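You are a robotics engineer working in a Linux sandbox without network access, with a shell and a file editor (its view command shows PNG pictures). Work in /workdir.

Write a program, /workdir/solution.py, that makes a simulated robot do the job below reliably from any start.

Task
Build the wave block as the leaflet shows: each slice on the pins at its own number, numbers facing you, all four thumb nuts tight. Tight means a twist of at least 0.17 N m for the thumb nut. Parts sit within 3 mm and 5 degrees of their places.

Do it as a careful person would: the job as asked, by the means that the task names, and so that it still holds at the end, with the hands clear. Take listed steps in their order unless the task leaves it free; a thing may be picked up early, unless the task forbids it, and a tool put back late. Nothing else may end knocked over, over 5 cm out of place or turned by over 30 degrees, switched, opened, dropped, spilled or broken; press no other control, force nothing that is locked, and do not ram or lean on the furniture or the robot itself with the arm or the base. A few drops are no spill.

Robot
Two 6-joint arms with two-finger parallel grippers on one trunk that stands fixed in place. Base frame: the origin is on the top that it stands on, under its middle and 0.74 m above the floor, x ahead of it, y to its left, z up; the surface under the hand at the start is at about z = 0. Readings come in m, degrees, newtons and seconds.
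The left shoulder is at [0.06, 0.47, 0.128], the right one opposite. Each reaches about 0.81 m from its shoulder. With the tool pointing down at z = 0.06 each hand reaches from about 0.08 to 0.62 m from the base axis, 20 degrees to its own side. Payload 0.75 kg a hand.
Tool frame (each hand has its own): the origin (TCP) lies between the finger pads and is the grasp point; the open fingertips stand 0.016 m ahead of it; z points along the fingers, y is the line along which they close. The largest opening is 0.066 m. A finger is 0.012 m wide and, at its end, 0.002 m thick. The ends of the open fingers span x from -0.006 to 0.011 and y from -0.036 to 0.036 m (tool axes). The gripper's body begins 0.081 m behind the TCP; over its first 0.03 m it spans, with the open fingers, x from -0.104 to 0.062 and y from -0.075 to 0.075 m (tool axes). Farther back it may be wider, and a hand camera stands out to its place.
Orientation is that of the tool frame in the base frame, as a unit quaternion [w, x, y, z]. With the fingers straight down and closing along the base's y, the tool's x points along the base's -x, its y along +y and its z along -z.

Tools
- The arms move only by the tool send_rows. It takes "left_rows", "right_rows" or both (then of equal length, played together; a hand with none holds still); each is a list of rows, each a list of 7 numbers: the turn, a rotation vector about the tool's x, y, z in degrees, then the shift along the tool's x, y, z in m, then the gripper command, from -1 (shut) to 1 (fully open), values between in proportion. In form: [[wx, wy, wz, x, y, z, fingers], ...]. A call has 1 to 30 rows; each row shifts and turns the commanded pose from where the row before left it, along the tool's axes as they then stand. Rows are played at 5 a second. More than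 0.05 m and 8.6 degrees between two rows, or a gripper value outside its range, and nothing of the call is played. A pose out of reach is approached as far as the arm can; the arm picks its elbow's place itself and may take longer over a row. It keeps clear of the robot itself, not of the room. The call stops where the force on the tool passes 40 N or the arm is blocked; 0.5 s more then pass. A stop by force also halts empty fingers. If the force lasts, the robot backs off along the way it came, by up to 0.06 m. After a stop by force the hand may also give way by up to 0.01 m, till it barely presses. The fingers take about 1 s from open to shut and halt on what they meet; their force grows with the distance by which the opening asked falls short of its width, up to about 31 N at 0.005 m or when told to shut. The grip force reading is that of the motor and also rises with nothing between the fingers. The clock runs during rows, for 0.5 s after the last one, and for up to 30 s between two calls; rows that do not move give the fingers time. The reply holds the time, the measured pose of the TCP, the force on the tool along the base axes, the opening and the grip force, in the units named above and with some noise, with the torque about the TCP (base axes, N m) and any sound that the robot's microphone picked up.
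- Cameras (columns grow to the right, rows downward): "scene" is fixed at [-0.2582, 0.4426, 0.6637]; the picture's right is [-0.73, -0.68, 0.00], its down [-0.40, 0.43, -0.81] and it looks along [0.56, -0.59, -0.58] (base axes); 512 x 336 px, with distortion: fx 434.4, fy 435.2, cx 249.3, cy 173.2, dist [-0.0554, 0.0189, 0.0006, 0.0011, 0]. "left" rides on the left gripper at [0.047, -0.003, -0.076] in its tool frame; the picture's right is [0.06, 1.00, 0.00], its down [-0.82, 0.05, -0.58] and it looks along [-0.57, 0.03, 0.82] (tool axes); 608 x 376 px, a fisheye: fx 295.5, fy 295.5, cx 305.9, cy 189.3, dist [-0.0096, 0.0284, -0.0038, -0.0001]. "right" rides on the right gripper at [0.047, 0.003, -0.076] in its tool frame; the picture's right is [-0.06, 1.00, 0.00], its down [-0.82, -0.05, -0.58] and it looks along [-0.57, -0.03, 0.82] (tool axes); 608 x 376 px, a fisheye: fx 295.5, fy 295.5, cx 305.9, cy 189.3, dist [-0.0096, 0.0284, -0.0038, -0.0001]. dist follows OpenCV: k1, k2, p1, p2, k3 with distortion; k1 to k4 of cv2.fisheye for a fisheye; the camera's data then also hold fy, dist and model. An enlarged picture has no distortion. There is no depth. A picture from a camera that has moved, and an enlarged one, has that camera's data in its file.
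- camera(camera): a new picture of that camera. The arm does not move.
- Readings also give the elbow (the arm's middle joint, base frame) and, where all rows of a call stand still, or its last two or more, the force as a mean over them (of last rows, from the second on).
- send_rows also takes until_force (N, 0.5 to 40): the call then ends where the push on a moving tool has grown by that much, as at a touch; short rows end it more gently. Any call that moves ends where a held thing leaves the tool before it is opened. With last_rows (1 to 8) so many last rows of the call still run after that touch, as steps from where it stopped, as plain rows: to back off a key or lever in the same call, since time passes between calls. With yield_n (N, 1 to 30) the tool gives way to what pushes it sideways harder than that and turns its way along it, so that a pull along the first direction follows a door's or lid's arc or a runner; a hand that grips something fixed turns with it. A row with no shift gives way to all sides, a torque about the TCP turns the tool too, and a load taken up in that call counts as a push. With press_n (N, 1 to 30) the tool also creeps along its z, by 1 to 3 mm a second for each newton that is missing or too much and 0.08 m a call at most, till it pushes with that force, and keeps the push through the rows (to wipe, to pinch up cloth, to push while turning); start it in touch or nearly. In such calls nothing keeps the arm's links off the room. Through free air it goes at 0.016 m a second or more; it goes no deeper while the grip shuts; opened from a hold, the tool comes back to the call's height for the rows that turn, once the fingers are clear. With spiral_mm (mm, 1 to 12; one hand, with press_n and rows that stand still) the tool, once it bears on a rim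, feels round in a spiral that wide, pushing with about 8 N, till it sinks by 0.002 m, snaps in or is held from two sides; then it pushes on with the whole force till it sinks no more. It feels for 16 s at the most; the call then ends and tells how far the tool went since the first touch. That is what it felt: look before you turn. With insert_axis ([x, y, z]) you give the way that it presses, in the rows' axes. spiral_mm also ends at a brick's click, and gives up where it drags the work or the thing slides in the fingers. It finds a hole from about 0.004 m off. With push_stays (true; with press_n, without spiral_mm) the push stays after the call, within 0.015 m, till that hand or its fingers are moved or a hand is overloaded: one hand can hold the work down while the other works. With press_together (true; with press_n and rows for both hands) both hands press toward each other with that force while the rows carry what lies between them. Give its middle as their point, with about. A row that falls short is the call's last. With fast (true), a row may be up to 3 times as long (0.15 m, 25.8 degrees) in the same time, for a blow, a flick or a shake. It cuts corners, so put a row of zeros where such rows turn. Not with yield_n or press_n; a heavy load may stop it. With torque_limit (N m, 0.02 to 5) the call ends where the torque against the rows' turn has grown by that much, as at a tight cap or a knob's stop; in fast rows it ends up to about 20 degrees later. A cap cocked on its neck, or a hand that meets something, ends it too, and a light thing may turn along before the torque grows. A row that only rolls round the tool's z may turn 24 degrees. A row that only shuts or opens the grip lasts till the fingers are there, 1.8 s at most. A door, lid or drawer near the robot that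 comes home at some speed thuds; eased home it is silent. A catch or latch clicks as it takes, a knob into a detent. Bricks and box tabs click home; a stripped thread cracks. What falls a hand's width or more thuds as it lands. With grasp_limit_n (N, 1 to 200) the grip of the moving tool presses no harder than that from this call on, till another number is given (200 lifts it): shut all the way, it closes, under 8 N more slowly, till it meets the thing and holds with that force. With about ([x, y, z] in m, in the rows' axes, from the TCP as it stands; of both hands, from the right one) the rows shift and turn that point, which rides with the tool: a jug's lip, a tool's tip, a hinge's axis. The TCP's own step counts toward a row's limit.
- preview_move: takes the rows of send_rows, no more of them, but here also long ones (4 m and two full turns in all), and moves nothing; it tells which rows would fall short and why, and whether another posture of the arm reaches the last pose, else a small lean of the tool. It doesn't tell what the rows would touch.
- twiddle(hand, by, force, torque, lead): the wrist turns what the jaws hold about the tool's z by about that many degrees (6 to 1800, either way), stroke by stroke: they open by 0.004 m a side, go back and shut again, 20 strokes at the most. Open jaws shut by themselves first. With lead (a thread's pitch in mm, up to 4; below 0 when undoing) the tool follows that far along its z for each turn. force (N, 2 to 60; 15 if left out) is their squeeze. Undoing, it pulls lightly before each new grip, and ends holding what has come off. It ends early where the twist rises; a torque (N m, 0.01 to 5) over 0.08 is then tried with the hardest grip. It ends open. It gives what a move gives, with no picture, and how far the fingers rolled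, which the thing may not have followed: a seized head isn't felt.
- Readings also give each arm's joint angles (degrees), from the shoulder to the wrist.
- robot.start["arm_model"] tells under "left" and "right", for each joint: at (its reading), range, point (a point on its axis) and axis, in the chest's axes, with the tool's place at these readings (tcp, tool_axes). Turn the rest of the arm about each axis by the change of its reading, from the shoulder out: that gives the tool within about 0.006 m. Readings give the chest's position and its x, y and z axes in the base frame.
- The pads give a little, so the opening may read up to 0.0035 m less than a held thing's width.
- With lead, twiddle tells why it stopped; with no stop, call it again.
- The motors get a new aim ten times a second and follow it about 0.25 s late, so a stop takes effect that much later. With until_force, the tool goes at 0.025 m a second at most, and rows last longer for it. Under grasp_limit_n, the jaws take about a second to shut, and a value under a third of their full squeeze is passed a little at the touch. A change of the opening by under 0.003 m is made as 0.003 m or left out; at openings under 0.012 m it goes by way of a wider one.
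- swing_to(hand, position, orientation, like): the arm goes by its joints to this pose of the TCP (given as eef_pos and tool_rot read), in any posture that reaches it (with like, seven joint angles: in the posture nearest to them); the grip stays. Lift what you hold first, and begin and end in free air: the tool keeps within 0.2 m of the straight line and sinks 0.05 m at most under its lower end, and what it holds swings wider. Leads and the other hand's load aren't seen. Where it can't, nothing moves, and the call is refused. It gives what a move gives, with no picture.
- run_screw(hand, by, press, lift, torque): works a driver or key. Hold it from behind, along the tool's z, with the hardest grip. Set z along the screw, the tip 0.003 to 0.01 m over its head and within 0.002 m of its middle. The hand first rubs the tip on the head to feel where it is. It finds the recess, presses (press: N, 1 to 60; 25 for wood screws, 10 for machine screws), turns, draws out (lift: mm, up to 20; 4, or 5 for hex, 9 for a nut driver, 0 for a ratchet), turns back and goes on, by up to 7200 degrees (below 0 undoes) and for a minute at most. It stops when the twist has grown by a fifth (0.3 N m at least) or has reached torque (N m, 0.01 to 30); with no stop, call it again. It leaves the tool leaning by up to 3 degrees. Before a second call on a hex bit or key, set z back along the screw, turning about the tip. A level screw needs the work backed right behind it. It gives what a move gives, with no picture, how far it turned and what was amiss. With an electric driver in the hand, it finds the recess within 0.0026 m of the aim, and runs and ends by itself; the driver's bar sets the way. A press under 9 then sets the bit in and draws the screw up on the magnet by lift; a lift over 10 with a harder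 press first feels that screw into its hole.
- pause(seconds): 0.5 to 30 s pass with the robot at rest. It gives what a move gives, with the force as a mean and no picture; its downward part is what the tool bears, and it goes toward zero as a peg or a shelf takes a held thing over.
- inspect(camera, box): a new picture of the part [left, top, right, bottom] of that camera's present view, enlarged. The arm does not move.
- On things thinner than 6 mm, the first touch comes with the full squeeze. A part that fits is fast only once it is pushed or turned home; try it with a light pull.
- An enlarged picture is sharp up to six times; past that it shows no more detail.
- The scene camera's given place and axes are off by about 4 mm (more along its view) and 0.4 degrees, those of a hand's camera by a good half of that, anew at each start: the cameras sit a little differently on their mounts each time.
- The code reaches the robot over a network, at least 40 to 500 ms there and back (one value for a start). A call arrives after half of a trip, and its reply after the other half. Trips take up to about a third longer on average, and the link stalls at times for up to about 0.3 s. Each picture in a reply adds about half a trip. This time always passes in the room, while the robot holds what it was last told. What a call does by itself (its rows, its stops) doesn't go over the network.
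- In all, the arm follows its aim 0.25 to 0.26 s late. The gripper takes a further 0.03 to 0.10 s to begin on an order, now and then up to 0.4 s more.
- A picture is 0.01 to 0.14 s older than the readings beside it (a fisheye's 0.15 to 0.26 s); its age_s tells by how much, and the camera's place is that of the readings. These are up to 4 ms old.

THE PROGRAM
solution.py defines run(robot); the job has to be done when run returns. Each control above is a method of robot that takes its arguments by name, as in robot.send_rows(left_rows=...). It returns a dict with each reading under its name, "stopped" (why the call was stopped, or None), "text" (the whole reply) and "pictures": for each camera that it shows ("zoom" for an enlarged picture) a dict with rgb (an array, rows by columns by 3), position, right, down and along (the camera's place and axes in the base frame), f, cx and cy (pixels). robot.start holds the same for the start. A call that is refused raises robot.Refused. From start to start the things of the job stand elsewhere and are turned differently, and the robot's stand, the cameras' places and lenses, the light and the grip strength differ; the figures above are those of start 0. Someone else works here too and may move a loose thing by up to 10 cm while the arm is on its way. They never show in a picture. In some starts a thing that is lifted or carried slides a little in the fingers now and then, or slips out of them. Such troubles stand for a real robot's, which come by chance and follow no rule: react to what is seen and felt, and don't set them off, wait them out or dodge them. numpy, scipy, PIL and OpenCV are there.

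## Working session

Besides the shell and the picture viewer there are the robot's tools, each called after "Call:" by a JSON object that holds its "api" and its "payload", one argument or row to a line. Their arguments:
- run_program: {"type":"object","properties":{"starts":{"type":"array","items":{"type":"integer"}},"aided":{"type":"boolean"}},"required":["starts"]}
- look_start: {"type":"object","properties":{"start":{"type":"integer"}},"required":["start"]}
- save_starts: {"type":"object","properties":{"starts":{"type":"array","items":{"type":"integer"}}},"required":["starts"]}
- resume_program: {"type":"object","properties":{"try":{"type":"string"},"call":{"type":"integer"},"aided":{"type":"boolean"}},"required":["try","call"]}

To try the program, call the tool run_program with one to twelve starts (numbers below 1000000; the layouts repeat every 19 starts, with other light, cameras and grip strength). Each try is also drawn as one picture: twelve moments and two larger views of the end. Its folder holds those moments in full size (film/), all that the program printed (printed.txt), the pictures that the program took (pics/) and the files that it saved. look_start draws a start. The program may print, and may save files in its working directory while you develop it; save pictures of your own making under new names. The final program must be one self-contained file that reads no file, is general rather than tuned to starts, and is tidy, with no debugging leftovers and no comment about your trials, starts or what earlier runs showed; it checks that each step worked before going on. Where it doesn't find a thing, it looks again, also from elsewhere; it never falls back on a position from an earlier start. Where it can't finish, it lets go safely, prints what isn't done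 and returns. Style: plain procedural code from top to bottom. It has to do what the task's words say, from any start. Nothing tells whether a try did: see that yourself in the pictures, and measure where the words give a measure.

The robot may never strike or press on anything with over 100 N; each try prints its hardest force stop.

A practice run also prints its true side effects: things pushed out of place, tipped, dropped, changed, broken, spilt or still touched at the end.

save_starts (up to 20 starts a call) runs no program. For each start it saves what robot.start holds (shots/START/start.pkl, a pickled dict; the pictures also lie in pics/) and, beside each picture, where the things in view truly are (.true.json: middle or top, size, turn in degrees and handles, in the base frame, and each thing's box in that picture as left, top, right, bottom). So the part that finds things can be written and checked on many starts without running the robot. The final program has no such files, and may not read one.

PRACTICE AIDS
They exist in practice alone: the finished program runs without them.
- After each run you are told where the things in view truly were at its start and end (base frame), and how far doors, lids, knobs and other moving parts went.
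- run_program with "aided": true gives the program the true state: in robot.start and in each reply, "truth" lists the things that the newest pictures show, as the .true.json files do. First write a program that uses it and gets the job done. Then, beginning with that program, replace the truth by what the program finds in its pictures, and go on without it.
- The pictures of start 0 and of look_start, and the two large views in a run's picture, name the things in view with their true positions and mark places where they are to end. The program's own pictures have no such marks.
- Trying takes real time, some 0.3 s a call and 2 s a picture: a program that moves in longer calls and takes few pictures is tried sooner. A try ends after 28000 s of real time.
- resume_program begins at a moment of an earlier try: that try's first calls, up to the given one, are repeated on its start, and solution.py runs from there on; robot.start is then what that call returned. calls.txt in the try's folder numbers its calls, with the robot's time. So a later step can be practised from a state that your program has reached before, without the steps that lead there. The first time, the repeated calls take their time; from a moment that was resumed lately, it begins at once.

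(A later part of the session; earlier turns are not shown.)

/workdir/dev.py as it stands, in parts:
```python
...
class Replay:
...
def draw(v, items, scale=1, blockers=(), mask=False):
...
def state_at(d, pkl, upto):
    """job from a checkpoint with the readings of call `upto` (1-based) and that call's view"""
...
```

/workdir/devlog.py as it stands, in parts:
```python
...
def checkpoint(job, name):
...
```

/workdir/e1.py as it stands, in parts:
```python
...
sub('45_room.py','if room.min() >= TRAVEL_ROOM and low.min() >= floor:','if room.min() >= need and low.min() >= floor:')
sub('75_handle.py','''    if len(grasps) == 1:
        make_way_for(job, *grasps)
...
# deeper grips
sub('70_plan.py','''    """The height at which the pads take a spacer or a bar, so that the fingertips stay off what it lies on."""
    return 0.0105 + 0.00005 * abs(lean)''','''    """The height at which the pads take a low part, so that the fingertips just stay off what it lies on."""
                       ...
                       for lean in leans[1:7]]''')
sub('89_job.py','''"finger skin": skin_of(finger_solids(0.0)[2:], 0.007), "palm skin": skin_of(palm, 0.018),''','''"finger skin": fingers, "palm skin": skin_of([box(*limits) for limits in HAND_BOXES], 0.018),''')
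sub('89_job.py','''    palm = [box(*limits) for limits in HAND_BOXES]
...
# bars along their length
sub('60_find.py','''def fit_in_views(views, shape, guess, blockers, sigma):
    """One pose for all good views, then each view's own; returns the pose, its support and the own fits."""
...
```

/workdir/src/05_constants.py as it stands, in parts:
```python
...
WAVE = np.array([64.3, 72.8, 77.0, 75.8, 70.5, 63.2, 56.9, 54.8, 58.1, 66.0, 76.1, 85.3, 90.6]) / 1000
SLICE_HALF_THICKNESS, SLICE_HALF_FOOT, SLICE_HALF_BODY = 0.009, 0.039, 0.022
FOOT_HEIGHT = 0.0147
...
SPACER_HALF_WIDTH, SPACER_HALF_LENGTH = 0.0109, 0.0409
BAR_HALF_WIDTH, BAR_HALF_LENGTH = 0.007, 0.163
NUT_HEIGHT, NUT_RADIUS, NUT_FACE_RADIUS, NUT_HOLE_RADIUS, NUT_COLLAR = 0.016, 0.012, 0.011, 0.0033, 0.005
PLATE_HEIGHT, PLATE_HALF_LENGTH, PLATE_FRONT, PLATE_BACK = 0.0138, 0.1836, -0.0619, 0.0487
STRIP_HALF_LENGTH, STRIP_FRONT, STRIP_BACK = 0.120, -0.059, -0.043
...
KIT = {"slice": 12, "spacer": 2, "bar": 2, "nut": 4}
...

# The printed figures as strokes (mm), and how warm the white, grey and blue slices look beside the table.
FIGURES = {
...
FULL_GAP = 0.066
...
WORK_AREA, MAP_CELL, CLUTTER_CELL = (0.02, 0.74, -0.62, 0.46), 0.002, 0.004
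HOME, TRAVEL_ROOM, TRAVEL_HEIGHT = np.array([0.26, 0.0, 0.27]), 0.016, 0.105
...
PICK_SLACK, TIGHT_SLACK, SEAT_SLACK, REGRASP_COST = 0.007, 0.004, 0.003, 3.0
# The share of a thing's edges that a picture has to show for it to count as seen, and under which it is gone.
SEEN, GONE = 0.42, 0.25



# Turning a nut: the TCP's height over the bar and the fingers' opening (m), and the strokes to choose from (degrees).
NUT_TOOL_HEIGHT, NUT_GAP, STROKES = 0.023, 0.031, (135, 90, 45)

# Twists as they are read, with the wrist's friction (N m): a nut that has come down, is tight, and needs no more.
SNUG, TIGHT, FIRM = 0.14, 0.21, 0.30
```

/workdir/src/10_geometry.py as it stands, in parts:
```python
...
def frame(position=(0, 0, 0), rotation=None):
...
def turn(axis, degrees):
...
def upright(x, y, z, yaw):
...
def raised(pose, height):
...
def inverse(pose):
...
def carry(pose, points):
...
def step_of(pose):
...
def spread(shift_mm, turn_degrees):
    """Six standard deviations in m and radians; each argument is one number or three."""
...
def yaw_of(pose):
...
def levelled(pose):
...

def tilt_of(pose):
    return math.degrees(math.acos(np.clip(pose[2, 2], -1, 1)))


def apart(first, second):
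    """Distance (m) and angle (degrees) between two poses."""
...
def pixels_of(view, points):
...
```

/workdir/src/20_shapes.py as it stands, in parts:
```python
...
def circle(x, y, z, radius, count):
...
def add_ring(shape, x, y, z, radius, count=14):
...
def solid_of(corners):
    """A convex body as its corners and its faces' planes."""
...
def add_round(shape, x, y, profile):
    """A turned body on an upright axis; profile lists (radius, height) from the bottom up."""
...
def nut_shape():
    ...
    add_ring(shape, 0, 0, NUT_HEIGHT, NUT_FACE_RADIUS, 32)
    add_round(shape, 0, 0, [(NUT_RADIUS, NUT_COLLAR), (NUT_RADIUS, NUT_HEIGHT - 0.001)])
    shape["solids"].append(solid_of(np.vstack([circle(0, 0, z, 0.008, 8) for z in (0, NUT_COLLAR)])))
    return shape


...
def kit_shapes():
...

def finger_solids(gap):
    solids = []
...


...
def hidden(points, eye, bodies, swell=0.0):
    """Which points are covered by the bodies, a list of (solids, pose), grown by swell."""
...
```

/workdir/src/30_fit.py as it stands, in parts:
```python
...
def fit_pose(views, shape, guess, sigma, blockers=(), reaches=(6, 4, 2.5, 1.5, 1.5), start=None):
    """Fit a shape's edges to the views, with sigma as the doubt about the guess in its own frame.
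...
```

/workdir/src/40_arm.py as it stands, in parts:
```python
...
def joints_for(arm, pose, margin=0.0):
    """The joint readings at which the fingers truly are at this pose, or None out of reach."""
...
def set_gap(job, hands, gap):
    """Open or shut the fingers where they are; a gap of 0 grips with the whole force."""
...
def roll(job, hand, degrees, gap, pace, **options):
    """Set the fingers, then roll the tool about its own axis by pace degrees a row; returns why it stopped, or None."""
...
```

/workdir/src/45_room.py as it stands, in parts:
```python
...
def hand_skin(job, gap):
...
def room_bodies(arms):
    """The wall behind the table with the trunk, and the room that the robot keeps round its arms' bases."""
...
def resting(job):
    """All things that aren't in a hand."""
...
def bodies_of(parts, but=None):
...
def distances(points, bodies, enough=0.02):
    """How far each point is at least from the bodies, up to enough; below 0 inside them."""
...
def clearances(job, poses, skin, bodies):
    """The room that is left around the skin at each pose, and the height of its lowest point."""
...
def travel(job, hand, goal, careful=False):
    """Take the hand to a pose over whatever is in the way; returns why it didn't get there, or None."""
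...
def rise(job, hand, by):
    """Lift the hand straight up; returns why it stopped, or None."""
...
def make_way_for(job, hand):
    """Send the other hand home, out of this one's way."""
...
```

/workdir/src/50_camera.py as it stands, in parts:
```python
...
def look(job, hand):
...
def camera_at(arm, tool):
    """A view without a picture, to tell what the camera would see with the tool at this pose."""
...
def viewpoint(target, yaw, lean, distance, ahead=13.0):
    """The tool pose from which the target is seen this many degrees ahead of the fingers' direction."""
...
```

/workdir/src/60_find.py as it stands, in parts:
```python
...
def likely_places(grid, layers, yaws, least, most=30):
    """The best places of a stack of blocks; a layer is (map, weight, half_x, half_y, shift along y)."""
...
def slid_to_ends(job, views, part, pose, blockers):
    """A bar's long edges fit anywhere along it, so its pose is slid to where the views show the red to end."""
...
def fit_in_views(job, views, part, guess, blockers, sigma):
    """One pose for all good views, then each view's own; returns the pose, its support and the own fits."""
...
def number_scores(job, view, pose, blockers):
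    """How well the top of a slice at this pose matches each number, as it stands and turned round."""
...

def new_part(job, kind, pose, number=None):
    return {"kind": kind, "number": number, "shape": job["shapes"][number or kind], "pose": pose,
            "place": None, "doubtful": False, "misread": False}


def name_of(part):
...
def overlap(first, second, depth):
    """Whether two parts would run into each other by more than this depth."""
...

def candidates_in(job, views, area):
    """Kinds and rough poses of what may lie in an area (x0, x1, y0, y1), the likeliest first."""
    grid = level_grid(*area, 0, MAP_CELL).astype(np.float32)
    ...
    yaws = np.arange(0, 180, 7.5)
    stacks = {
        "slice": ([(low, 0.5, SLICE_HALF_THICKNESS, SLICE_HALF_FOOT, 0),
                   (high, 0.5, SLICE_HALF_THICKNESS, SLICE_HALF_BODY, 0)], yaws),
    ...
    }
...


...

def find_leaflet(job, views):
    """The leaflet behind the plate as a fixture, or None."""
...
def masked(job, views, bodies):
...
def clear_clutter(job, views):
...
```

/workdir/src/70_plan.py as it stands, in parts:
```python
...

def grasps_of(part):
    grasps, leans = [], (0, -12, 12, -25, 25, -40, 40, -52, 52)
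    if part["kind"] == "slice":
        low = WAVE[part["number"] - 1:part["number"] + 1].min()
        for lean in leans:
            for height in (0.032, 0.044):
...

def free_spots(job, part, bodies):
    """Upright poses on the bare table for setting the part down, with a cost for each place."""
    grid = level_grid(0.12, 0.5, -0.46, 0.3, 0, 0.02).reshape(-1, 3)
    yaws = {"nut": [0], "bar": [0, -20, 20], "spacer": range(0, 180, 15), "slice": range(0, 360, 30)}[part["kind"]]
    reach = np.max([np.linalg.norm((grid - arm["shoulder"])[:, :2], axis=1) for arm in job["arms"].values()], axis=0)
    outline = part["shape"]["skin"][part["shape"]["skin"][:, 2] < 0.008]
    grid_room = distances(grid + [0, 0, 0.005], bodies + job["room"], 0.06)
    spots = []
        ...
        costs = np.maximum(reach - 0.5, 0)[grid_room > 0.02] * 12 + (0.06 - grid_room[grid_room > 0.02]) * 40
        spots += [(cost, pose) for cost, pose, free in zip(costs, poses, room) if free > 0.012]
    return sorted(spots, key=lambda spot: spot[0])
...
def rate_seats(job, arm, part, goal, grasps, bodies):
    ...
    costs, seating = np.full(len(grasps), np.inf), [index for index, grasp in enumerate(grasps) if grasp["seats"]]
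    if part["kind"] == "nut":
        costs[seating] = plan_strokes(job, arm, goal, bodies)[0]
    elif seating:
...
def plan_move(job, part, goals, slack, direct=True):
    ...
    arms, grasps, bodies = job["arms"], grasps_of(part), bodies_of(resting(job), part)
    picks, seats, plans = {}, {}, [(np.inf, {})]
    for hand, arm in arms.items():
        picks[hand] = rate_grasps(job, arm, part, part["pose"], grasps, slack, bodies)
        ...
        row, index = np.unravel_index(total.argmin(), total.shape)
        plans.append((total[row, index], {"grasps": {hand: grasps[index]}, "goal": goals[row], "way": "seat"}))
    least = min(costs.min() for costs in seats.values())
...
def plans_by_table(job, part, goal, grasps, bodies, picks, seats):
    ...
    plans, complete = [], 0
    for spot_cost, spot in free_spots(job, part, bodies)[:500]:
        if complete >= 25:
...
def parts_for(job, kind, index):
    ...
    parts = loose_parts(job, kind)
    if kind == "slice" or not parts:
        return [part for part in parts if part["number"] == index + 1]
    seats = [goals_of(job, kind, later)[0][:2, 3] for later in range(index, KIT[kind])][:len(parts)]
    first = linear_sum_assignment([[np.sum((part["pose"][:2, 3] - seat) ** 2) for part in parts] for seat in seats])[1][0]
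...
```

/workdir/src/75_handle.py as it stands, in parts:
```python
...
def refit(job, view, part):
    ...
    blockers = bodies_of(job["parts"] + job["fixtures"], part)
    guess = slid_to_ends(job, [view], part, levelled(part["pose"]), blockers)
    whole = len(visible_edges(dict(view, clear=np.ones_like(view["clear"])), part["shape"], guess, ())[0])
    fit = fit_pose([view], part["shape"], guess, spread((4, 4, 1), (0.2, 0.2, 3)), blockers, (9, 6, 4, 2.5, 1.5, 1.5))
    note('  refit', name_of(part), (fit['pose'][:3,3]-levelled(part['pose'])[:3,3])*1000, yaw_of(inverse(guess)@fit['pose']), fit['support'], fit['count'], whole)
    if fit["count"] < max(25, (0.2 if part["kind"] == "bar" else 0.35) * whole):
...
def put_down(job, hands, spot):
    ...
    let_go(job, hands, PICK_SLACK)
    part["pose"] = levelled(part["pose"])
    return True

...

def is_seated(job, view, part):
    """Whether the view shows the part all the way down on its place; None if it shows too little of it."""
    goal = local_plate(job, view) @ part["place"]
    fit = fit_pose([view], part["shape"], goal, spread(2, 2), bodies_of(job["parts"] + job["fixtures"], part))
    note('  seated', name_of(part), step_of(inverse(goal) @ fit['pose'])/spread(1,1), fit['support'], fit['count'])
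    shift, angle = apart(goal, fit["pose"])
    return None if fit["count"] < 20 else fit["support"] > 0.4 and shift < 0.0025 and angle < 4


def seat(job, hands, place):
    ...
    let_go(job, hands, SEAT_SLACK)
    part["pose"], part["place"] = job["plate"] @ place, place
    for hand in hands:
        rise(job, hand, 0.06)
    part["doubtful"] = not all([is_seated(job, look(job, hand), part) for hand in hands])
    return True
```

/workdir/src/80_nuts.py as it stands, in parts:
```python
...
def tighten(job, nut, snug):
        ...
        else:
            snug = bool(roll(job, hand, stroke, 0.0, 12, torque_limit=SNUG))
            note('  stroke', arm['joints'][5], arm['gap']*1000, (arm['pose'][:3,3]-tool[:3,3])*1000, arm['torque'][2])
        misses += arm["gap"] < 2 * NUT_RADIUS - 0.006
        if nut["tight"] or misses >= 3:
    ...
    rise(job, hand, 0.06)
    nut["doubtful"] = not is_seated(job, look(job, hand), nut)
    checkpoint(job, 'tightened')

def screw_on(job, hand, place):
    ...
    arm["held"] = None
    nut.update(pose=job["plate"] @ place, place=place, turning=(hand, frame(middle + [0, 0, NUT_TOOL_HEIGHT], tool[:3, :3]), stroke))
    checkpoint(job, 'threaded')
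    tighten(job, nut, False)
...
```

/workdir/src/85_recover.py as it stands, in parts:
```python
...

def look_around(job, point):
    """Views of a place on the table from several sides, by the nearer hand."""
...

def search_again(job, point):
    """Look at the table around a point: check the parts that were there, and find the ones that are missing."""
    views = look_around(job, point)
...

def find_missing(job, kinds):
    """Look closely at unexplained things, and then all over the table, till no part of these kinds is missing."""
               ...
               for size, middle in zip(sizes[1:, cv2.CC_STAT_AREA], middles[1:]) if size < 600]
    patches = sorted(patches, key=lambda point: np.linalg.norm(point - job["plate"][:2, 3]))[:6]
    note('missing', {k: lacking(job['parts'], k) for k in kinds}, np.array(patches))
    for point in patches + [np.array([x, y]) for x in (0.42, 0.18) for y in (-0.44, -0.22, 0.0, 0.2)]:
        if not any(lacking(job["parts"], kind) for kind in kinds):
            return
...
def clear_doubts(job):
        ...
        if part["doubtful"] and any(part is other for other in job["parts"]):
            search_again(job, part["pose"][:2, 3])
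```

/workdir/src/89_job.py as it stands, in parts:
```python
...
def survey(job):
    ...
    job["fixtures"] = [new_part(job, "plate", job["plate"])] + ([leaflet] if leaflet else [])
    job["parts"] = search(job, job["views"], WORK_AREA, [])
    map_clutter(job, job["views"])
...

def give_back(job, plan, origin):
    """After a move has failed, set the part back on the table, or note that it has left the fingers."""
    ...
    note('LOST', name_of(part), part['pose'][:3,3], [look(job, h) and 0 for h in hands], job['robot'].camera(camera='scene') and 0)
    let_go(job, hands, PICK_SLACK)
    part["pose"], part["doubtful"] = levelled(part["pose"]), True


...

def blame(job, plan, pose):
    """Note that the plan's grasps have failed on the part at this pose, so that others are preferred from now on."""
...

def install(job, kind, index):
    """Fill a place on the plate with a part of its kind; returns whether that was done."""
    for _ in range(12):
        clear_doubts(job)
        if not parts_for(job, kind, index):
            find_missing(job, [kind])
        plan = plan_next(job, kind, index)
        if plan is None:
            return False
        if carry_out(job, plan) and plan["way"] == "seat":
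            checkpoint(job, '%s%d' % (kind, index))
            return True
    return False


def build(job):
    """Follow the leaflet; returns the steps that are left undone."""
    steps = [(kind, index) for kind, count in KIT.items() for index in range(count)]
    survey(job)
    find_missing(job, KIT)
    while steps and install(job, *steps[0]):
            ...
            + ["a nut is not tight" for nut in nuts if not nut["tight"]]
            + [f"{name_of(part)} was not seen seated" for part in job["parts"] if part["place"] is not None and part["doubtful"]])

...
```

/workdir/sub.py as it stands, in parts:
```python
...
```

```bash
cd /workdir; cat > e2.py <<'E'
from sub import sub
sub('05_constants.py','''# The printed figures''','''# The ways in which a part may lie, each a quarter turn from the one before: the axis of its own that points up,
# and the point at which the pads take it for that turn, with its width there (m).
UPRIGHT = ((0, 0, 1), None, None)
LIES = {"slice": [UPRIGHT, ((1, 0, 0), (0.002, 0, 0.036), 2 * SLICE_HALF_BODY)],
        "spacer": [UPRIGHT, ((0, 1, 0), (0, 0.022, 0.0105), 2 * SPACER_HALF_WIDTH),
                   ((1, 0, 0), (0.001, 0.022, FOOT_HEIGHT / 2), FOOT_HEIGHT)],
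        "bar": [UPRIGHT],
        "nut": [UPRIGHT, ((1, 0, 0), (0, 0, 0.0105), 2 * NUT_RADIUS), ((0, 0, -1), (0, 0, 0.0055), 2 * NUT_RADIUS)]}

# The printed figures''')
sub('10_geometry.py','''def tilt_of(pose):
    return math.degrees(math.acos(np.clip(pose[2, 2], -1, 1)))
''','''def lying_like(pose, model):
    """The pose with the height and the tilt of another one."""
    return frame((*pose[:2, 3], model[2, 3]), turn("z", yaw_of(pose @ inverse(model))) @ model[:3, :3])


def level_spread(pose, shift_mm, turn_degrees):
    """The doubt about a thing that lies at this pose: it may be shifted and turned, but hardly raised or tilted."""
    up = np.abs(pose[2, :3])
    return spread(shift_mm + (0.9 - shift_mm) * up, 0.2 + (turn_degrees - 0.2) * up)
''')
sub('20_shapes.py','''    add_round(shape, 0, 0, [(NUT_RADIUS, NUT_COLLAR), (NUT_RADIUS, NUT_HEIGHT - 0.001)])
    shape["solids"].append(solid_of(np.vstack([circle(0, 0, z, 0.008, 8) for z in (0, NUT_COLLAR)])))
''','''    add_ring(shape, 0, 0, 0, NUT_HOLE_RADIUS, 20)
    add_ring(shape, 0, 0, 0, NUT_COLLAR_RADIUS, 24)
    add_round(shape, 0, 0, [(NUT_RADIUS, NUT_COLLAR), (NUT_RADIUS, NUT_HEIGHT - 0.001)])
    shape["solids"].append(solid_of(np.vstack([circle(0, 0, z, NUT_COLLAR_RADIUS, 12) for z in (0, NUT_HEIGHT - 0.001)])))
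''')
sub('05_constants.py','''NUT_HEIGHT, NUT_RADIUS, NUT_FACE_RADIUS, NUT_HOLE_RADIUS, NUT_COLLAR = 0.016, 0.012, 0.011, 0.0033, 0.005
''','''NUT_HEIGHT, NUT_RADIUS, NUT_FACE_RADIUS, NUT_HOLE_RADIUS = 0.016, 0.012, 0.011, 0.0033
NUT_COLLAR, NUT_COLLAR_RADIUS = 0.005, 0.008
''')
sub('20_shapes.py','''def finger_solids(gap):''','''def rest_of(shape, up):
    """The pose at which a shape lies on the table, around the origin, with this axis of its own pointing up."""
    ahead = np.roll(up, -1)
    rotation = np.array([np.cross(ahead, up), ahead, up], float)
    corners = np.vstack([solid["corners"] for solid in shape["solids"]]) @ rotation.T
    return frame(-corners.min(0) - np.ptp(corners, axis=0) * [0.5, 0.5, 0], rotation)


def finger_solids(gap):''')
sub('60_find.py','''def new_part(job, kind, pose, number=None):
    return {"kind": kind, "number": number, "shape": job["shapes"][number or kind], "pose": pose,
            "place": None, "doubtful": False, "misread": False}
''','''def new_part(job, kind, pose, number=None, lie=0):
    """A thing at a pose; lie counts the quarter turns that it needs to be upright."""
    return {"kind": kind, "number": number, "shape": job["shapes"][number or kind], "pose": pose, "lie": lie,
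            "rest": pose, "place": None, "doubtful": False, "misread": False}


def laid_part(job, kind, lie, spot):
    """A part as it would lie on a spot of the table."""
    return new_part(job, kind, spot @ rest_of(job["shapes"][kind], LIES[kind][lie][0]), lie=lie)


def at_rest(part):
    return lying_like(part["pose"], part["rest"])


def forget(job, part):
    job["parts"] = [other for other in job["parts"] if other is not part]
''')
sub('60_find.py','''def candidates_in(job, views, area):
    """Kinds and rough poses of what may lie in an area (x0, x1, y0, y1), the likeliest first."""''','''def candidates_in(job, views, area, fallen):
    """What may lie in an area (x0, x1, y0, y1), the likeliest first: kind, spot and the ways to lie there (lie, yaw)."""''')
s=open('src/60_find.py').read()
a=s.index('    stacks = {\n'); b=s.index('def find_leaflet')
s=s[:a]+'''    standing = [(low, 0.5, SLICE_HALF_THICKNESS, SLICE_HALF_FOOT, 0), (high, 0.5, SLICE_HALF_THICKNESS, SLICE_HALF_BODY, 0)]
    flat = [(low, 0.5, SLICE_HALF_FOOT, FOOT_HEIGHT / 2, -0.021), (low, 0.7, SLICE_HALF_BODY, 0.02, 0.007)]
    spacer = [(low * (1 - red), 1.0, SPACER_HALF_WIDTH, SPACER_HALF_LENGTH, 0), (high, -0.4, SLICE_HALF_THICKNESS, SLICE_HALF_BODY, 0)]
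    stacks = [("slice", standing, yaws, [(0, 0)]),
              ("spacer", spacer, yaws, [(0, 0), (2, 90)]),
              ("bar", [(red, 1.0, BAR_HALF_WIDTH, BAR_HALF_LENGTH, 0)], np.arange(0, 180, 2.0), [(0, 0)]),
              ("nut", [(brass, 1.0, 0.85 * NUT_RADIUS, 0.85 * NUT_RADIUS, 0)], [0.0],
               [(0, 0), (2, 0)] + [(1, yaw) for yaw in range(0, 360, 20)])]
    stacks += [("slice", flat, np.arange(0, 360, 7.5), [(1, 0)])] if fallen else []
    found = [(score, kind, spot, ways if fallen else ways[:1]) for kind, layers, turns, ways in stacks
             for score, spot in likely_places(grid, layers, turns, 0.3, 2 * KIT[kind] + 8)]
    return [candidate[1:] for candidate in sorted(found, key=lambda candidate: -candidate[0])]


def examine(job, views, part, others):
    """The part as fitted near its pose, with its number and the support that the views give it."""
    blockers = bodies_of(others)
    part["pose"], support, fits = fit_in_views(job, views, part, part["pose"], blockers, level_spread(part["pose"], 5, 5))
    if part["kind"] == "slice" and not part["lie"] and support > 0.4:
        scores = np.sort([number_scores(job, view, pose, blockers) for view, pose in fits], axis=0)
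        scores = 0.8 * scores[-1] + 0.2 * scores[-2:].mean(0)
        index, flip = np.unravel_index(np.argmax(scores), scores.shape)
        part.update(number=int(index) + 1, shape=job["shapes"][index + 1], pose=part["pose"] @ upright(0, 0, 0, 180 * flip))
        support = min(support, scores.max())
    return dict(part, support=support)


def lacking(parts, kind):
    return KIT[kind] - sum(part["kind"] == kind for part in parts)


def search(job, views, area, known, fallen):
    """The parts that these views show in an area, besides the known ones; with fallen, also such as aren't upright."""
    found, candidates = [], candidates_in(job, views, area, fallen)
    jogs = [upright(x, y, 0, yaw) for x, y, yaw in ((0, 0, 0), (0.005, 0, 0), (-0.005, 0, 0), (0, 0.008, 0),
                                                    (0, -0.008, 0), (0, 0, 12), (0, 0, -12))]
    for tries, least in ((jogs[:1], 0.72), (jogs, 0.6)):
        for kind, spot, ways in candidates:
            others = known + found + job["fixtures"]
            guesses = [laid_part(job, kind, lie, spot @ jog @ upright(0, 0, 0, yaw))
                       for jog in (tries if lacking(others, kind) else ()) for lie, yaw in ways]
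            if not guesses or any(overlap(guesses[0], other, 0.005) for other in others):
                continue
            part = max((examine(job, views, guess, others) for guess in guesses), key=lambda part: part["support"])
            taken = part["number"] and any(other["number"] == part["number"] for other in others)
            if part["support"] > least and not taken and not any(overlap(part, other, 0.002) for other in others):
                found.append(part)
    return found


'''+s[b:]
open('src/60_find.py','w').write(s)
sub('89_job.py','search(job, job["views"], WORK_AREA, [])','search(job, job["views"], WORK_AREA, [], False)')
# planning
sub('70_plan.py','''def grasps_of(part):
    grasps, leans = [], (0, -12, 12, -25, 25, -40, 40, -52, 52)
    if part["kind"] == "slice":''','''def tipping_grasps(part):
    """Grasps on a fallen part; those that lean far enough the right way can give it its next quarter turn."""
    (next_up, _, _), (up, point, width) = LIES[part["kind"]][part["lie"] - 1:part["lie"] + 1]
    axes, grasps = np.array([next_up, np.cross(up, next_up), up], float).T, []
    for lean in (-40, -25, -12, 0, 12, 25, 37, 45, 53):
        for side in (0, 1):
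            grasp = new_grasp((0, 0, 0), 180 * side, (lean, -lean)[side], width, abs(lean) / 100, lean > 30)
            grasps.append(dict(grasp, pose=frame(point, axes) @ grasp["pose"]))
    return grasps


def grasps_of(part):
    grasps, leans = [], (0, -12, 12, -25, 25, -40, 40, -52, 52)
    if part["lie"]:
        grasps = tipping_grasps(part)
    elif part["kind"] == "slice":''')
sub('70_plan.py','''        low = WAVE[part["number"] - 1:part["number"] + 1].min()
''','''        low = WAVE[part["number"] - 1:part["number"] + 1].min() if part["number"] else WAVE.min()
''')
sub('70_plan.py','''def free_spots(job, part, bodies):
    """Upright poses on the bare table for setting the part down, with a cost for each place."""''','''def free_spots(job, part, lie, bodies):
    """Poses on the bare table for setting the part down to lie like this, with a cost for each place."""''')
sub('70_plan.py','''    yaws = {"nut": [0], "bar": [0, -20, 20], "spacer": range(0, 180, 15), "slice": range(0, 360, 30)}[part["kind"]]
''','''    yaws = {"nut": [0], "bar": [0, -20, 20], "spacer": range(0, 180, 15)}.get(None if part["lie"] else part["kind"], range(0, 360, 30))
    rest = rest_of(part["shape"], LIES[part["kind"]][lie][0])
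''')
sub('70_plan.py','''    outline = part["shape"]["skin"][part["shape"]["skin"][:, 2] < 0.008]
    grid_room''','''    outline = carry(rest, part["shape"]["skin"])
    outline = outline[outline[:, 2] < 0.008]
    grid_room''')
sub('70_plan.py','spots += [(cost, pose) for cost','spots += [(cost, pose @ rest) for cost')
sub('70_plan.py','free_spots(job, part, bodies)[:500]','free_spots(job, part, part["lie"], bodies)[:500]')
sub('70_plan.py','''    if part["kind"] == "nut":
        costs[seating] = plan''','''    if part["kind"] == "nut" and not part["lie"]:
        costs[seating] = plan''')
sub('70_plan.py','''    picks, seats, plans = {}, {}, [(np.inf, {})]
''','''    picks, seats, plans, way = {}, {}, [(np.inf, {})], "tip" if part["lie"] else "seat"
    if part["lie"]:
        goals = [spot for _, spot in free_spots(job, part, part["lie"] - 1, bodies)[:48]]
''')
sub('70_plan.py','"goal": goals[row], "way": "seat"}','"goal": goals[row], "way": way}')
sub('70_plan.py','''    if kind == "slice" or not parts:
        return [part for part in parts if part["number"] == index + 1]
''','''    if kind == "slice" or not parts:
        return [part for part in parts if part["number"] == index + 1] or [part for part in parts if part["lie"]]
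''')
# handling
sub('75_handle.py','slid_to_ends(job, [view], part, levelled(part["pose"]), blockers)','slid_to_ends(job, [view], part, at_rest(part), blockers)')
sub('75_handle.py','spread((4, 4, 1), (0.2, 0.2, 3))','level_spread(guess, 4, 3)')
sub('75_handle.py',"-levelled(part['pose'])[:3,3])*1000","-at_rest(part)[:3,3])*1000")
sub('75_handle.py','''    let_go(job, hands, PICK_SLACK)
    part["pose"] = levelled(part["pose"])
    return True''','''    let_go(job, hands, PICK_SLACK)
    part["pose"], part["rest"] = lying_like(part["pose"], spot), spot
    return True''')
sub('75_handle.py','''    part["pose"] = levelled(part["pose"])
    return not stop''','''    part["pose"] = at_rest(part)
    return not stop''')
s=open('src/85_recover.py').read()
a=s.index('def look_around'); b=s.index('def find_missing')
s=s[:a]+'''def viewpoints_for(job, point):
    """Up to four hands and clear poses that show a point on the table, from sides that differ."""
    target, bodies, skin, options = np.append(point[:2], 0.01), bodies_of(resting(job)), hand_skin(job, FULL_GAP), []
    for hand, arm in job["arms"].items():
        x, y, _ = target - arm["shoulder"]
        for yaw in math.degrees(math.atan2(y, x)) + np.arange(-90, 91, 30):
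            for lean in (30, 15, 0, -15, -30, -45):
                tool = viewpoint(target, yaw, lean, 0.28)
                joints, eye = joints_for(arm, tool, 4.0), camera_at(arm, tool)["pose"][:3, 3]
                if (joints is not None and joints[2] > 30 and clearances(job, [tool], skin, bodies)[0][0] > TRAVEL_ROOM
                        and not hidden(target[None], eye, bodies_of(job["fixtures"][1:]) + job["room"])[0]):
                    cost = 0.3 * np.linalg.norm((eye - target)[:2]) + 0.15 * math.hypot(x, y)
                    options.append((hand, tool, np.append(eye, 0.04 * tool[:2, 0]), cost))
    chosen = []
    for _ in range(min(4, len(options))):
        chosen.append(max(options, key=lambda one: min([0.13] + [np.linalg.norm(one[2] - two[2]) for two in chosen]) - one[3]))
    return sorted((option[:2] for option in chosen), key=lambda option: option[0])


def look_around(job, point):
    """Views of a place on the table from several sides."""
    views = []
    for hand, tool in viewpoints_for(job, point):
        make_way_for(job, hand)
        job["arms"][hand]["grip"] = 1.0
        if not travel(job, hand, tool):
            views.append(look(job, hand))
    return views


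def search_again(job, point, views):
    """Check the parts that were around a point against new views, and find the ones that are missing."""
    for part in loose_parts(job):
        if np.linalg.norm(part["pose"][:2, 3] - point[:2]) < 0.15:
            others = [other for other in job["parts"] if other is not part and not other["doubtful"]]
            blockers = bodies_of(others + job["fixtures"])
            pose, support, fits = fit_in_views(job, views, part, at_rest(part), blockers, level_spread(part["pose"], 3, 3))
            note('  again', name_of(part), support, len(fits), (pose[:3,3]-part['pose'][:3,3])*1000)
            if support > 0.6 and not part["misread"]:
                part["pose"], part["doubtful"] = pose, False
            elif part["doubtful"] or len(fits) > 1 and support < GONE:
                forget(job, part)
    area = (point[0] - 0.3, point[0] + 0.3, point[1] - 0.3, point[1] + 0.3)
    found = search(job, masked(job, views, bodies_of(job["parts"])), area, job["parts"], True)
    note('search_again', point[:2], len(views), [(name_of(p), p['lie'], p['pose'][:2,3].round(3).tolist(), round(p['support'],2)) for p in found])
    job["parts"] += found
    clear_clutter(job, views)
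    checkpoint(job, 'again')


'''+s[b:]
s=s.replace('''            return
        search_again(job, point)''','''            return
        search_again(job, point, look_around(job, point))''').replace('''            search_again(job, part["pose"][:2, 3])''','''            search_again(job, part["pose"][:2, 3], look_around(job, part["pose"][:2, 3]))''')
open('src/85_recover.py','w').write(s)
E
python3 e2.py; grep -n "tilt_of\|levelled" src/*.py; grep "LOST\|search_again" runs/018_*/notes.txt | head
```

```text
src/10_geometry.py:63:def levelled(pose):
src/70_plan.py:116:    stations = [levelled(start)] + poses_between(levelled(start), levelled(end), 0.02)
src/89_job.py:53:    part["pose"], part["doubtful"] = levelled(part["pose"]), True
src/89_job.py:63:    origin, place = levelled(part["pose"]), inverse(job["plate"]) @ plan["goal"]
[302] LOST a nut [ 0.17 -0.29  0.13] [0] 0
[312] search_again [ 0.17 -0.29] 4 [('a nut', [0.02, -0.165], 0.65)]
[318] search_again [ 0.02 -0.16] 2 []
[327] search_again [ 0.42 -0.44] 4 []
[335] search_again [ 0.42 -0.22] 4 [('a nut', [0.223, 0.046], 0.76)]
[345] search_again [0.22 0.05] 3 [('a nut', [0.023, -0.157], 0.75)]
[354] search_again [ 0.02 -0.16] 3 [('a nut', [0.311, 0.034], 0.86)]
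[364] search_again [0.31 0.03] 3 [('a nut', [0.024, -0.156], 0.69)]
[373] search_again [ 0.02 -0.16] 3 []
[382] search_again [ 0.42 -0.44] 4 []
```

```bash
cd /workdir; python3 - <<'E'
import re,glob,numpy as np
for f in sorted(glob.glob('/workdir/runs/019_*/notes.txt')):
    out=[];n=0;st=0;z=0
    for l in open(f):
        m=re.search(r'\] nut (\w+) stroke (\d+)',l)
        if m: st=int(m.group(2)); n=0; h=m.group(1)[0]
        if '  stroke ' in l: n+=1
        if 'pulled' in l: z=re.findall(r'\[([^\]]*)\]',l)[2].split()[2]
        if 'checkpoint nut' in l: out.append('%s %dx%d=%.1f z%s'%(h,n+1,st,(n+1)*st/360,z))
    print(f[14:26],out)
E
```

```text
019_start102 ['r 17x135=6.4 z6.45', 'r 50x45=6.2 z5.6', 'l 13x135=4.9 z5.43']
019_start103 ['l 17x135=6.4 z6.39', 'r 49x45=6.1 z3.75', 'l 17x135=6.4 z6.52', 'r 49x45=6.1 z3.49']
019_start105 ['l 17x135=6.4 z6.64', 'r 51x45=6.4 z3.55', 'l 17x135=6.4 z5.77', 'r 48x45=6.0 z5.3']
019_start107 ['l 17x135=6.4 z5.13', 'r 51x45=6.4 z2.89', 'l 17x135=6.4 z5.78', 'r 49x45=6.1 z4.39']
019_start108 ['l 17x135=6.4 z4.4', 'r 49x45=6.1 z4.19', 'r 49x45=6.1 z4.85']
019_start109 ['l 17x135=6.4 z4.41', 'r 49x45=6.1 z5.22', 'r 17x135=6.4 z5.6', 'r 49x45=6.1 z3.81']
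019_start110 ['l 17x135=6.4 z5.61', 'r 49x45=6.1 z4.94', 'l 16x135=6.0 z5.55', 'r 49x45=6.1 z3.9']
019_start111 ['l 17x135=6.4 z6.72', 'r 48x45=6.0 z3.54', 'r 17x135=6.4 z4.18', 'r 49x45=6.1 z4.8']
019_start112 ['l 17x135=6.4 z2.86', 'r 49x45=6.1 z4.07', 'l 17x135=6.4 z4.44', 'r 49x45=6.1 z3.7']
019_start96/ ['l 17x135=6.4 z6.01', 'r 49x45=6.1 z4.64', 'l 17x135=6.4 z5.17', 'r 49x45=6.1 z4.85']
019_start97/ ['r 17x135=6.4 z5.4']
019_start98/ ['l 16x135=6.0 z5.66', 'r 50x45=6.2 z5.1', 'r 17x135=6.4 z5.27', 'r 48x45=6.0 z4.36']
```

```bash
cd /workdir; cat > e3.py <<'E'
from sub import sub
sub('60_find.py','''            others = known + found + job["fixtures"]
            guesses''','''            others = known + found + job["fixtures"]
            if kind == "nut" and distances(spot[:3, 3], bodies_of(job["fixtures"][:1])) < 0.002:
                spot = raised(spot, PLATE_HEIGHT)
            guesses''')
sub('75_handle.py','''def is_seated(job, view, part):
    """Whether the view shows the part all the way down on its place; None if it shows too little of it."""
    goal = local_plate(job, view) @ part["place"]
    fit = fit_pose([view], part["shape"], goal, spread(2, 2), bodies_of(job["parts"] + job["fixtures"], part))
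    note('  seated', name_of(part), step_of(inverse(goal) @ fit['pose'])/spread(1,1), fit['support'], fit['count'])
    shift, angle = apart(goal, fit["pose"])
    return None if fit["count"] < 20 else fit["support"] > 0.4 and shift < 0.0025 and angle < 4
''','''def is_seated(job, view, part, place, slack=0.0035):
    """Whether the view shows the part on its place; a view from above tells its height only within slack (m)."""
    goal = local_plate(job, view) @ place
    fit = fit_pose([view], part["shape"], goal, spread(2, 2), bodies_of(job["parts"] + job["fixtures"], part))
    note('  seated', name_of(part), step_of(inverse(goal) @ fit['pose'])/spread(1,1), fit['support'], fit['count'])
    shift = fit["pose"][:3, 3] - goal[:3, 3]
    return (fit["count"] >= 20 and fit["support"] > 0.4 and np.linalg.norm(shift[:2]) < 0.003
            and abs(shift[2]) < slack and apart(goal, fit["pose"])[1] < 4)
''')
sub('75_handle.py','''    part["pose"], part["place"] = job["plate"] @ place, place
    for hand in hands:
        rise(job, hand, 0.06)
    part["doubtful"] = not all([is_seated(job, look(job, hand), part) for hand in hands])
    return True
''','''    part["pose"], part["place"] = job["plate"] @ place, place
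    for hand in hands:
        rise(job, hand, 0.06)
    if not all(is_seated(job, look(job, hand), part, place) for hand in hands):
        part["place"] = None
    return part["place"] is not None
''')
sub('80_nuts.py','''            snug = bool(roll(job, hand, stroke, 0.0, 12, torque_limit=SNUG))
''','''            snug = bool(roll(job, hand, stroke, 0.0, 12, torque_limit=SNUG))
            nut["turned"] += stroke
''')
sub('80_nuts.py','''    nut["doubtful"] = not is_seated(job, look(job, hand), nut)
''','''    nut["doubtful"] = nut["turned"] < LEAST_TURN or not is_seated(job, look(job, hand), nut, nut["place"], 0.007)
''')
sub('80_nuts.py','''    nut.update(pose=job["plate"] @ place, place=place, turning=(hand, frame(middle + [0, 0, NUT_TOOL_HEIGHT], tool[:3, :3]), stroke))
''','''    tool = frame(middle + [0, 0, NUT_TOOL_HEIGHT], tool[:3, :3])
    nut.update(pose=job["plate"] @ place, place=place, turning=(hand, tool, stroke), turned=stroke)
''')
sub('05_constants.py','''SEEN, GONE = 0.42, 0.25



''','''SEEN, GONE = 0.42, 0.25

''')
sub('05_constants.py','''# Twists as they are read''','''# A nut that comes to a stop before it has been turned this far (degrees) hasn't run down its thread.
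LEAST_TURN = 1080

# Twists as they are read''')
sub('85_recover.py','''def find_missing(job, kinds):''','''def fit_below(job, views, part):
    """The pose at which a part has come to lie right under where it was, maybe aslant on pins or studs; or None."""
    blockers, reach = bodies_of(job["parts"] + job["fixtures"], part), np.abs(part["shape"]["skin"][:, 1]).max()
    guesses = [raised(levelled(part["pose"]), height) @ frame(rotation=turn("x", math.degrees(slope / reach)))
               for height in np.arange(PLATE_HEIGHT, 0.056, 0.007) for slope in (0, -0.006, 0.006, -0.012, 0.012)]
    fits = [fit_in_views(job, views, part, guess, blockers, spread(4, 4)) for guess in guesses]
    pose, support, _ = max(fits, key=lambda fit: fit[1])
    note('  below', name_of(part), support, step_of(inverse(job['plate']) @ pose)/spread(1,1))
    return pose if support > 0.55 else None


def locate(job, part, place):
    """Look from several sides for a part that has left the fingers: on the place that it was bound for, or elsewhere."""
    point, goal = part["pose"][:2, 3], None if place is None or part["kind"] == "nut" else job["plate"] @ place
    views = look_around(job, point)
    pose = fit_below(job, views, part) if goal is not None and np.linalg.norm(goal[:2, 3] - point) < 0.04 else None
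    if pose is None:
        forget(job, part)
        search_again(job, point, views)
        find_missing(job, [part["kind"]], point)
    elif np.linalg.norm(carry(pose, part["shape"]["skin"]) - carry(goal, part["shape"]["skin"]), axis=1).max() < 0.005:
        part.update(pose=goal, place=place)
    else:
        part.update(pose=pose, rest=pose)


def find_missing(job, kinds, near):''')
sub('85_recover.py','''    patches = sorted(patches, key=lambda point: np.linalg.norm(point - job["plate"][:2, 3]))[:6]
''','''    places = [np.array([x, y]) for x in (0.1, 0.28, 0.46) for y in (-0.46, -0.28, -0.1, 0.08, 0.26)]
    patches, places = (sorted(points, key=lambda point: np.linalg.norm(point - near)) for points in (patches, places))
''')
sub('85_recover.py','''    for point in patches + [np.array([x, y]) for x in (0.42, 0.18) for y in (-0.44, -0.22, 0.0, 0.2)]:
''','''    for point in patches[:4] + places:
''')
s=open('src/89_job.py').read()
a=s.index('def give_back'); b=s.index('def blame')
s=s[:a]+'''def give_back(job, hands, origin):
    """After a move has failed, set the part back where it was taken; returns whether the hands could do that."""
    arms = [job["arms"][hand] for hand in hands]
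    if not all(arm["held"] for arm in arms):
        return False
    note('FAILED', name_of(arms[0]['held']), [(arm['gap'], arm['pose'][:3,3].round(3).tolist()) for arm in arms])
    checkpoint(job, 'failed')
    for _ in range(3):
        set_gap(job, hands, 0.0)
        if not all(is_holding(arm) for arm in arms):
            break
        if put_down(job, hands, origin):
            return True
    note('LOST', name_of(arms[0]['held']), arms[0]['held']['pose'][:3,3], job['robot'].camera(camera='scene') and 0)
    let_go(job, hands, PICK_SLACK)
    return False


def carry_out(job, plan):
    """Make a planned move, and if it fails, find out where that has left the part."""
    part, hands, way = plan["part"], list(plan["grasps"]), plan["way"]
    if not pick(job, part, plan["grasps"], plan["slack"]):
        note('NOT PICKED', name_of(part), part['doubtful'])
        blame(job, plan, part["pose"])
        return
    origin, place = at_rest(part), inverse(job["plate"]) @ plan["goal"] if way == "seat" else None
    if way == "seat":
        done = screw_on(job, hands[0], place) if part["kind"] == "nut" else seat(job, hands, place)
    else:
        done = (slide if way == "slide" else put_down)(job, hands, plan["goal"])
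    if done and way == "tip":
        part["lie"] -= 1
        part["doubtful"] = part["misread"] = part["kind"] == "slice"
    elif not done:
        blame(job, plan, plan["goal"])
        if not give_back(job, hands, origin):
            part["pose"] = raised(part["pose"], min(0.0, origin[2, 3] + 0.03 - part["pose"][2, 3]))
            locate(job, part, place)


'''+s[b:]
a=s.index('def install'); b=s.index('def build')
s=s[:a]+'''def install(job, kind, index):
    """Fill a place on the plate with a part of its kind; returns whether that was done."""
    for _ in range(16):
        clear_doubts(job)
        if not parts_for(job, kind, index):
            find_missing(job, [kind], job["plate"][:2, 3])
        plan = plan_next(job, kind, index)
        if plan is None:
            return False
        carry_out(job, plan)
        if sum(part["kind"] == kind and part["place"] is not None for part in job["parts"]) > index:
            checkpoint(job, '%s%d' % (kind, index))
            return True
    return False


'''+s[b:]
s=s.replace('find_missing(job, KIT)','find_missing(job, KIT, job["plate"][:2, 3])')
s=s.replace('''[f"{name_of(part)} was not seen seated" for part in job["parts"] if part["place"] is not None and part["doubtful"]]''','''["a nut may not be all the way down" for nut in nuts if nut["doubtful"]]''')
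open('src/89_job.py','w').write(s)
E
python3 e3.py; cat > t45.py <<'E'
# inverted nut in run 018
exec(open('dev.py').read())
def upgrade(job):
    job['shapes']=kit_shapes(); job['room']=room_bodies(job['arms'])
    job['finger skin']=np.minimum(job['finger skin'],[1,1,0.0155])
    for p in job['parts']+job['fixtures']:
        p.setdefault('lie',0); p.setdefault('rest',np.eye(4)); p['shape']=job['shapes'][p['number'] or p['kind']]
    return job
if __name__=='__main__':
    d=glob.glob('runs/018_*')[0]; R=Replay(d); pk=d+'/job_again_318.pkl'
    calls=[i+1 for i,e in enumerate(R.log) if e['call']=='camera' and (345<i<355 or 364<i<374 or 312<i<319)]
    print(calls)
    views=[state_at(d,pk,c)[1] for c in calls]; job=upgrade(state_at(d,pk,calls[0])[0])
    for vs in (views[:2],views[2:5],views[5:]):
        for lie,yaw in [(0,0),(2,0),(1,0),(1,90)]:
            p=examine(job,vs,laid_part(job,'nut',lie,upright(0.023,-0.157,0,yaw)),job['fixtures']); print(lie,yaw,round(p['support'],2),p['pose'][:3,3]*1000)
    p=examine(job,views,laid_part(job,'nut',2,upright(0.023,-0.157,0,0)),job['fixtures'])
    ims=[]
    for v in views:
        f=fit_pose([v],p['shape'],p['pose'],level_spread(p['pose'],2,1))
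        u=pixels_of(v,f['pose'][:3,3]); im=draw(v,[(p['shape'],f['pose'])],6); x,y=(u*6).astype(int); c=im[max(y-130,0):y+130,max(x-130,0):x+130]; ims.append(cv2.resize(c,(260,260)))
    cv2.imwrite('v/m.png',np.vstack([np.hstack(ims[:4]),np.hstack(ims[4:8])]))
E
python3 t45.py
```

```text
[314, 316, 318, 348, 350, 352, 354, 367, 369, 371, 373]
0 0 0.27 [  22.9  -157.67   -0.12]
2 0 0.26 [  22.68 -157.75   14.96]
1 0 0.24 [  23.42 -164.59   12.14]
1 90 0.26 [  30.4  -156.06   11.56]
0 0 0.29 [  23.51 -157.57    0.09]
2 0 0.32 [  22.59 -157.43   14.6 ]
1 0 0.41 [  23.12 -167.3    12.44]
1 90 0.3 [  30.43 -155.55   12.42]
0 0 0.31 [  22.29 -157.74   -0.25]
2 0 0.37 [  22.99 -157.85   15.09]
1 0 0.41 [  23.28 -167.36   12.25]
1 90 0.38 [  30.46 -156.82   11.95]
```

View /workdir/v/m.png

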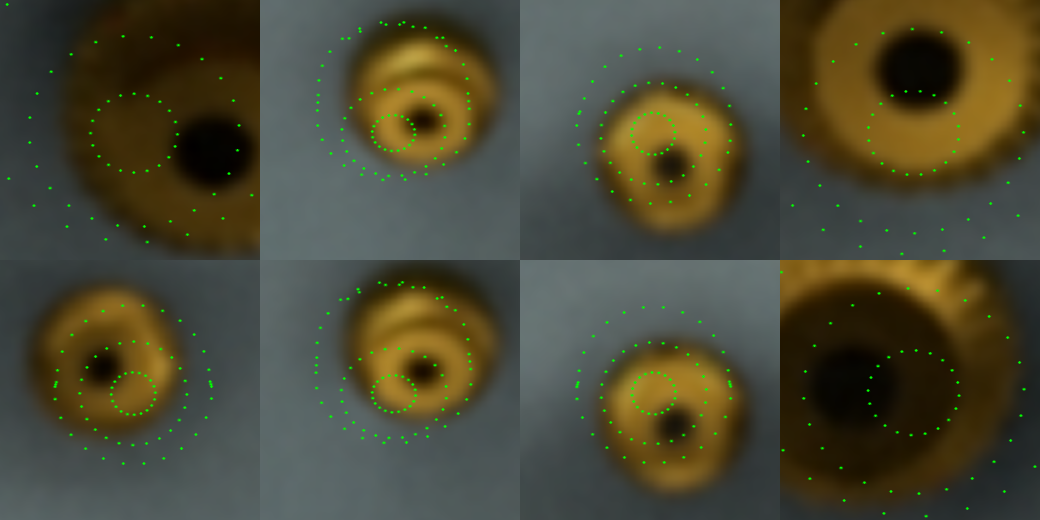

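```bash
cd /workdir; sed -i 's/0.023,-0.157/0.020,-0.164/g' t45.py; python3 t45.py
```

```text
[314, 316, 318, 348, 350, 352, 354, 367, 369, 371, 373]
0 0 0.44 [  19.19 -161.74   -1.1 ]
2 0 0.4 [  20.06 -164.68   14.34]
1 0 0.45 [  19.6  -172.23   10.87]
1 90 0.36 [  28.29 -162.63   11.68]
0 0 0.47 [  18.65 -161.88   -0.51]
2 0 0.28 [  19.65 -163.84   15.07]
1 0 0.38 [  19.09 -171.9    12.2 ]
1 90 0.36 [  27.77 -164.4    12.3 ]
0 0 0.53 [  18.62 -160.9    -0.37]
2 0 0.33 [  19.88 -162.59   15.41]
1 0 0.39 [  20.38 -169.62   12.06]
1 90 0.39 [  27.26 -163.46   12.2 ]
```

View /workdir/v/m.png

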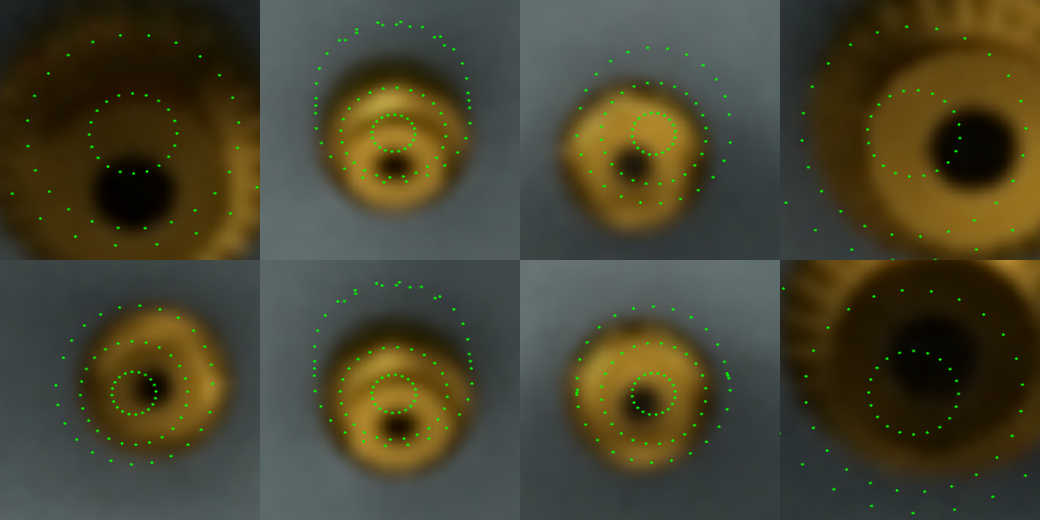

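```bash
cd /workdir; sed -i 's/0.020,-0.164/0.0165,-0.1605/g' t45.py; cat >> t45.py <<'E'
    for vs in (views[1:3],views[4:7]):
        print([(k,s[:2,3]*1000) for k,s,w in candidates_in(job,vs,(-0.1,0.15,-0.3,0),True) if k=='nut'])
E
python3 t45.py
```

```text
[314, 316, 318, 348, 350, 352, 354, 367, 369, 371, 373]
0 0 0.43 [  18.59 -161.67    0.07]
2 0 0.54 [  18.42 -160.74   15.65]
1 0 0.39 [  15.49 -168.89   11.72]
1 90 0.33 [  25.26 -160.38   12.68]
0 0 0.49 [  17.82 -160.28   -0.26]
2 0 0.62 [  17.9  -159.94   14.56]
1 0 0.43 [  18.84 -167.59   11.7 ]
1 90 0.35 [  23.49 -160.79   11.14]
0 0 0.55 [  18.03 -159.93   -1.21]
2 0 0.6 [  18.61 -160.2    14.84]
1 0 0.49 [  17.07 -167.62   12.98]
1 90 0.41 [  25.64 -160.75   10.83]
[('nut', array([  18., -160.]))]
[('nut', array([  18., -160.]))]
```

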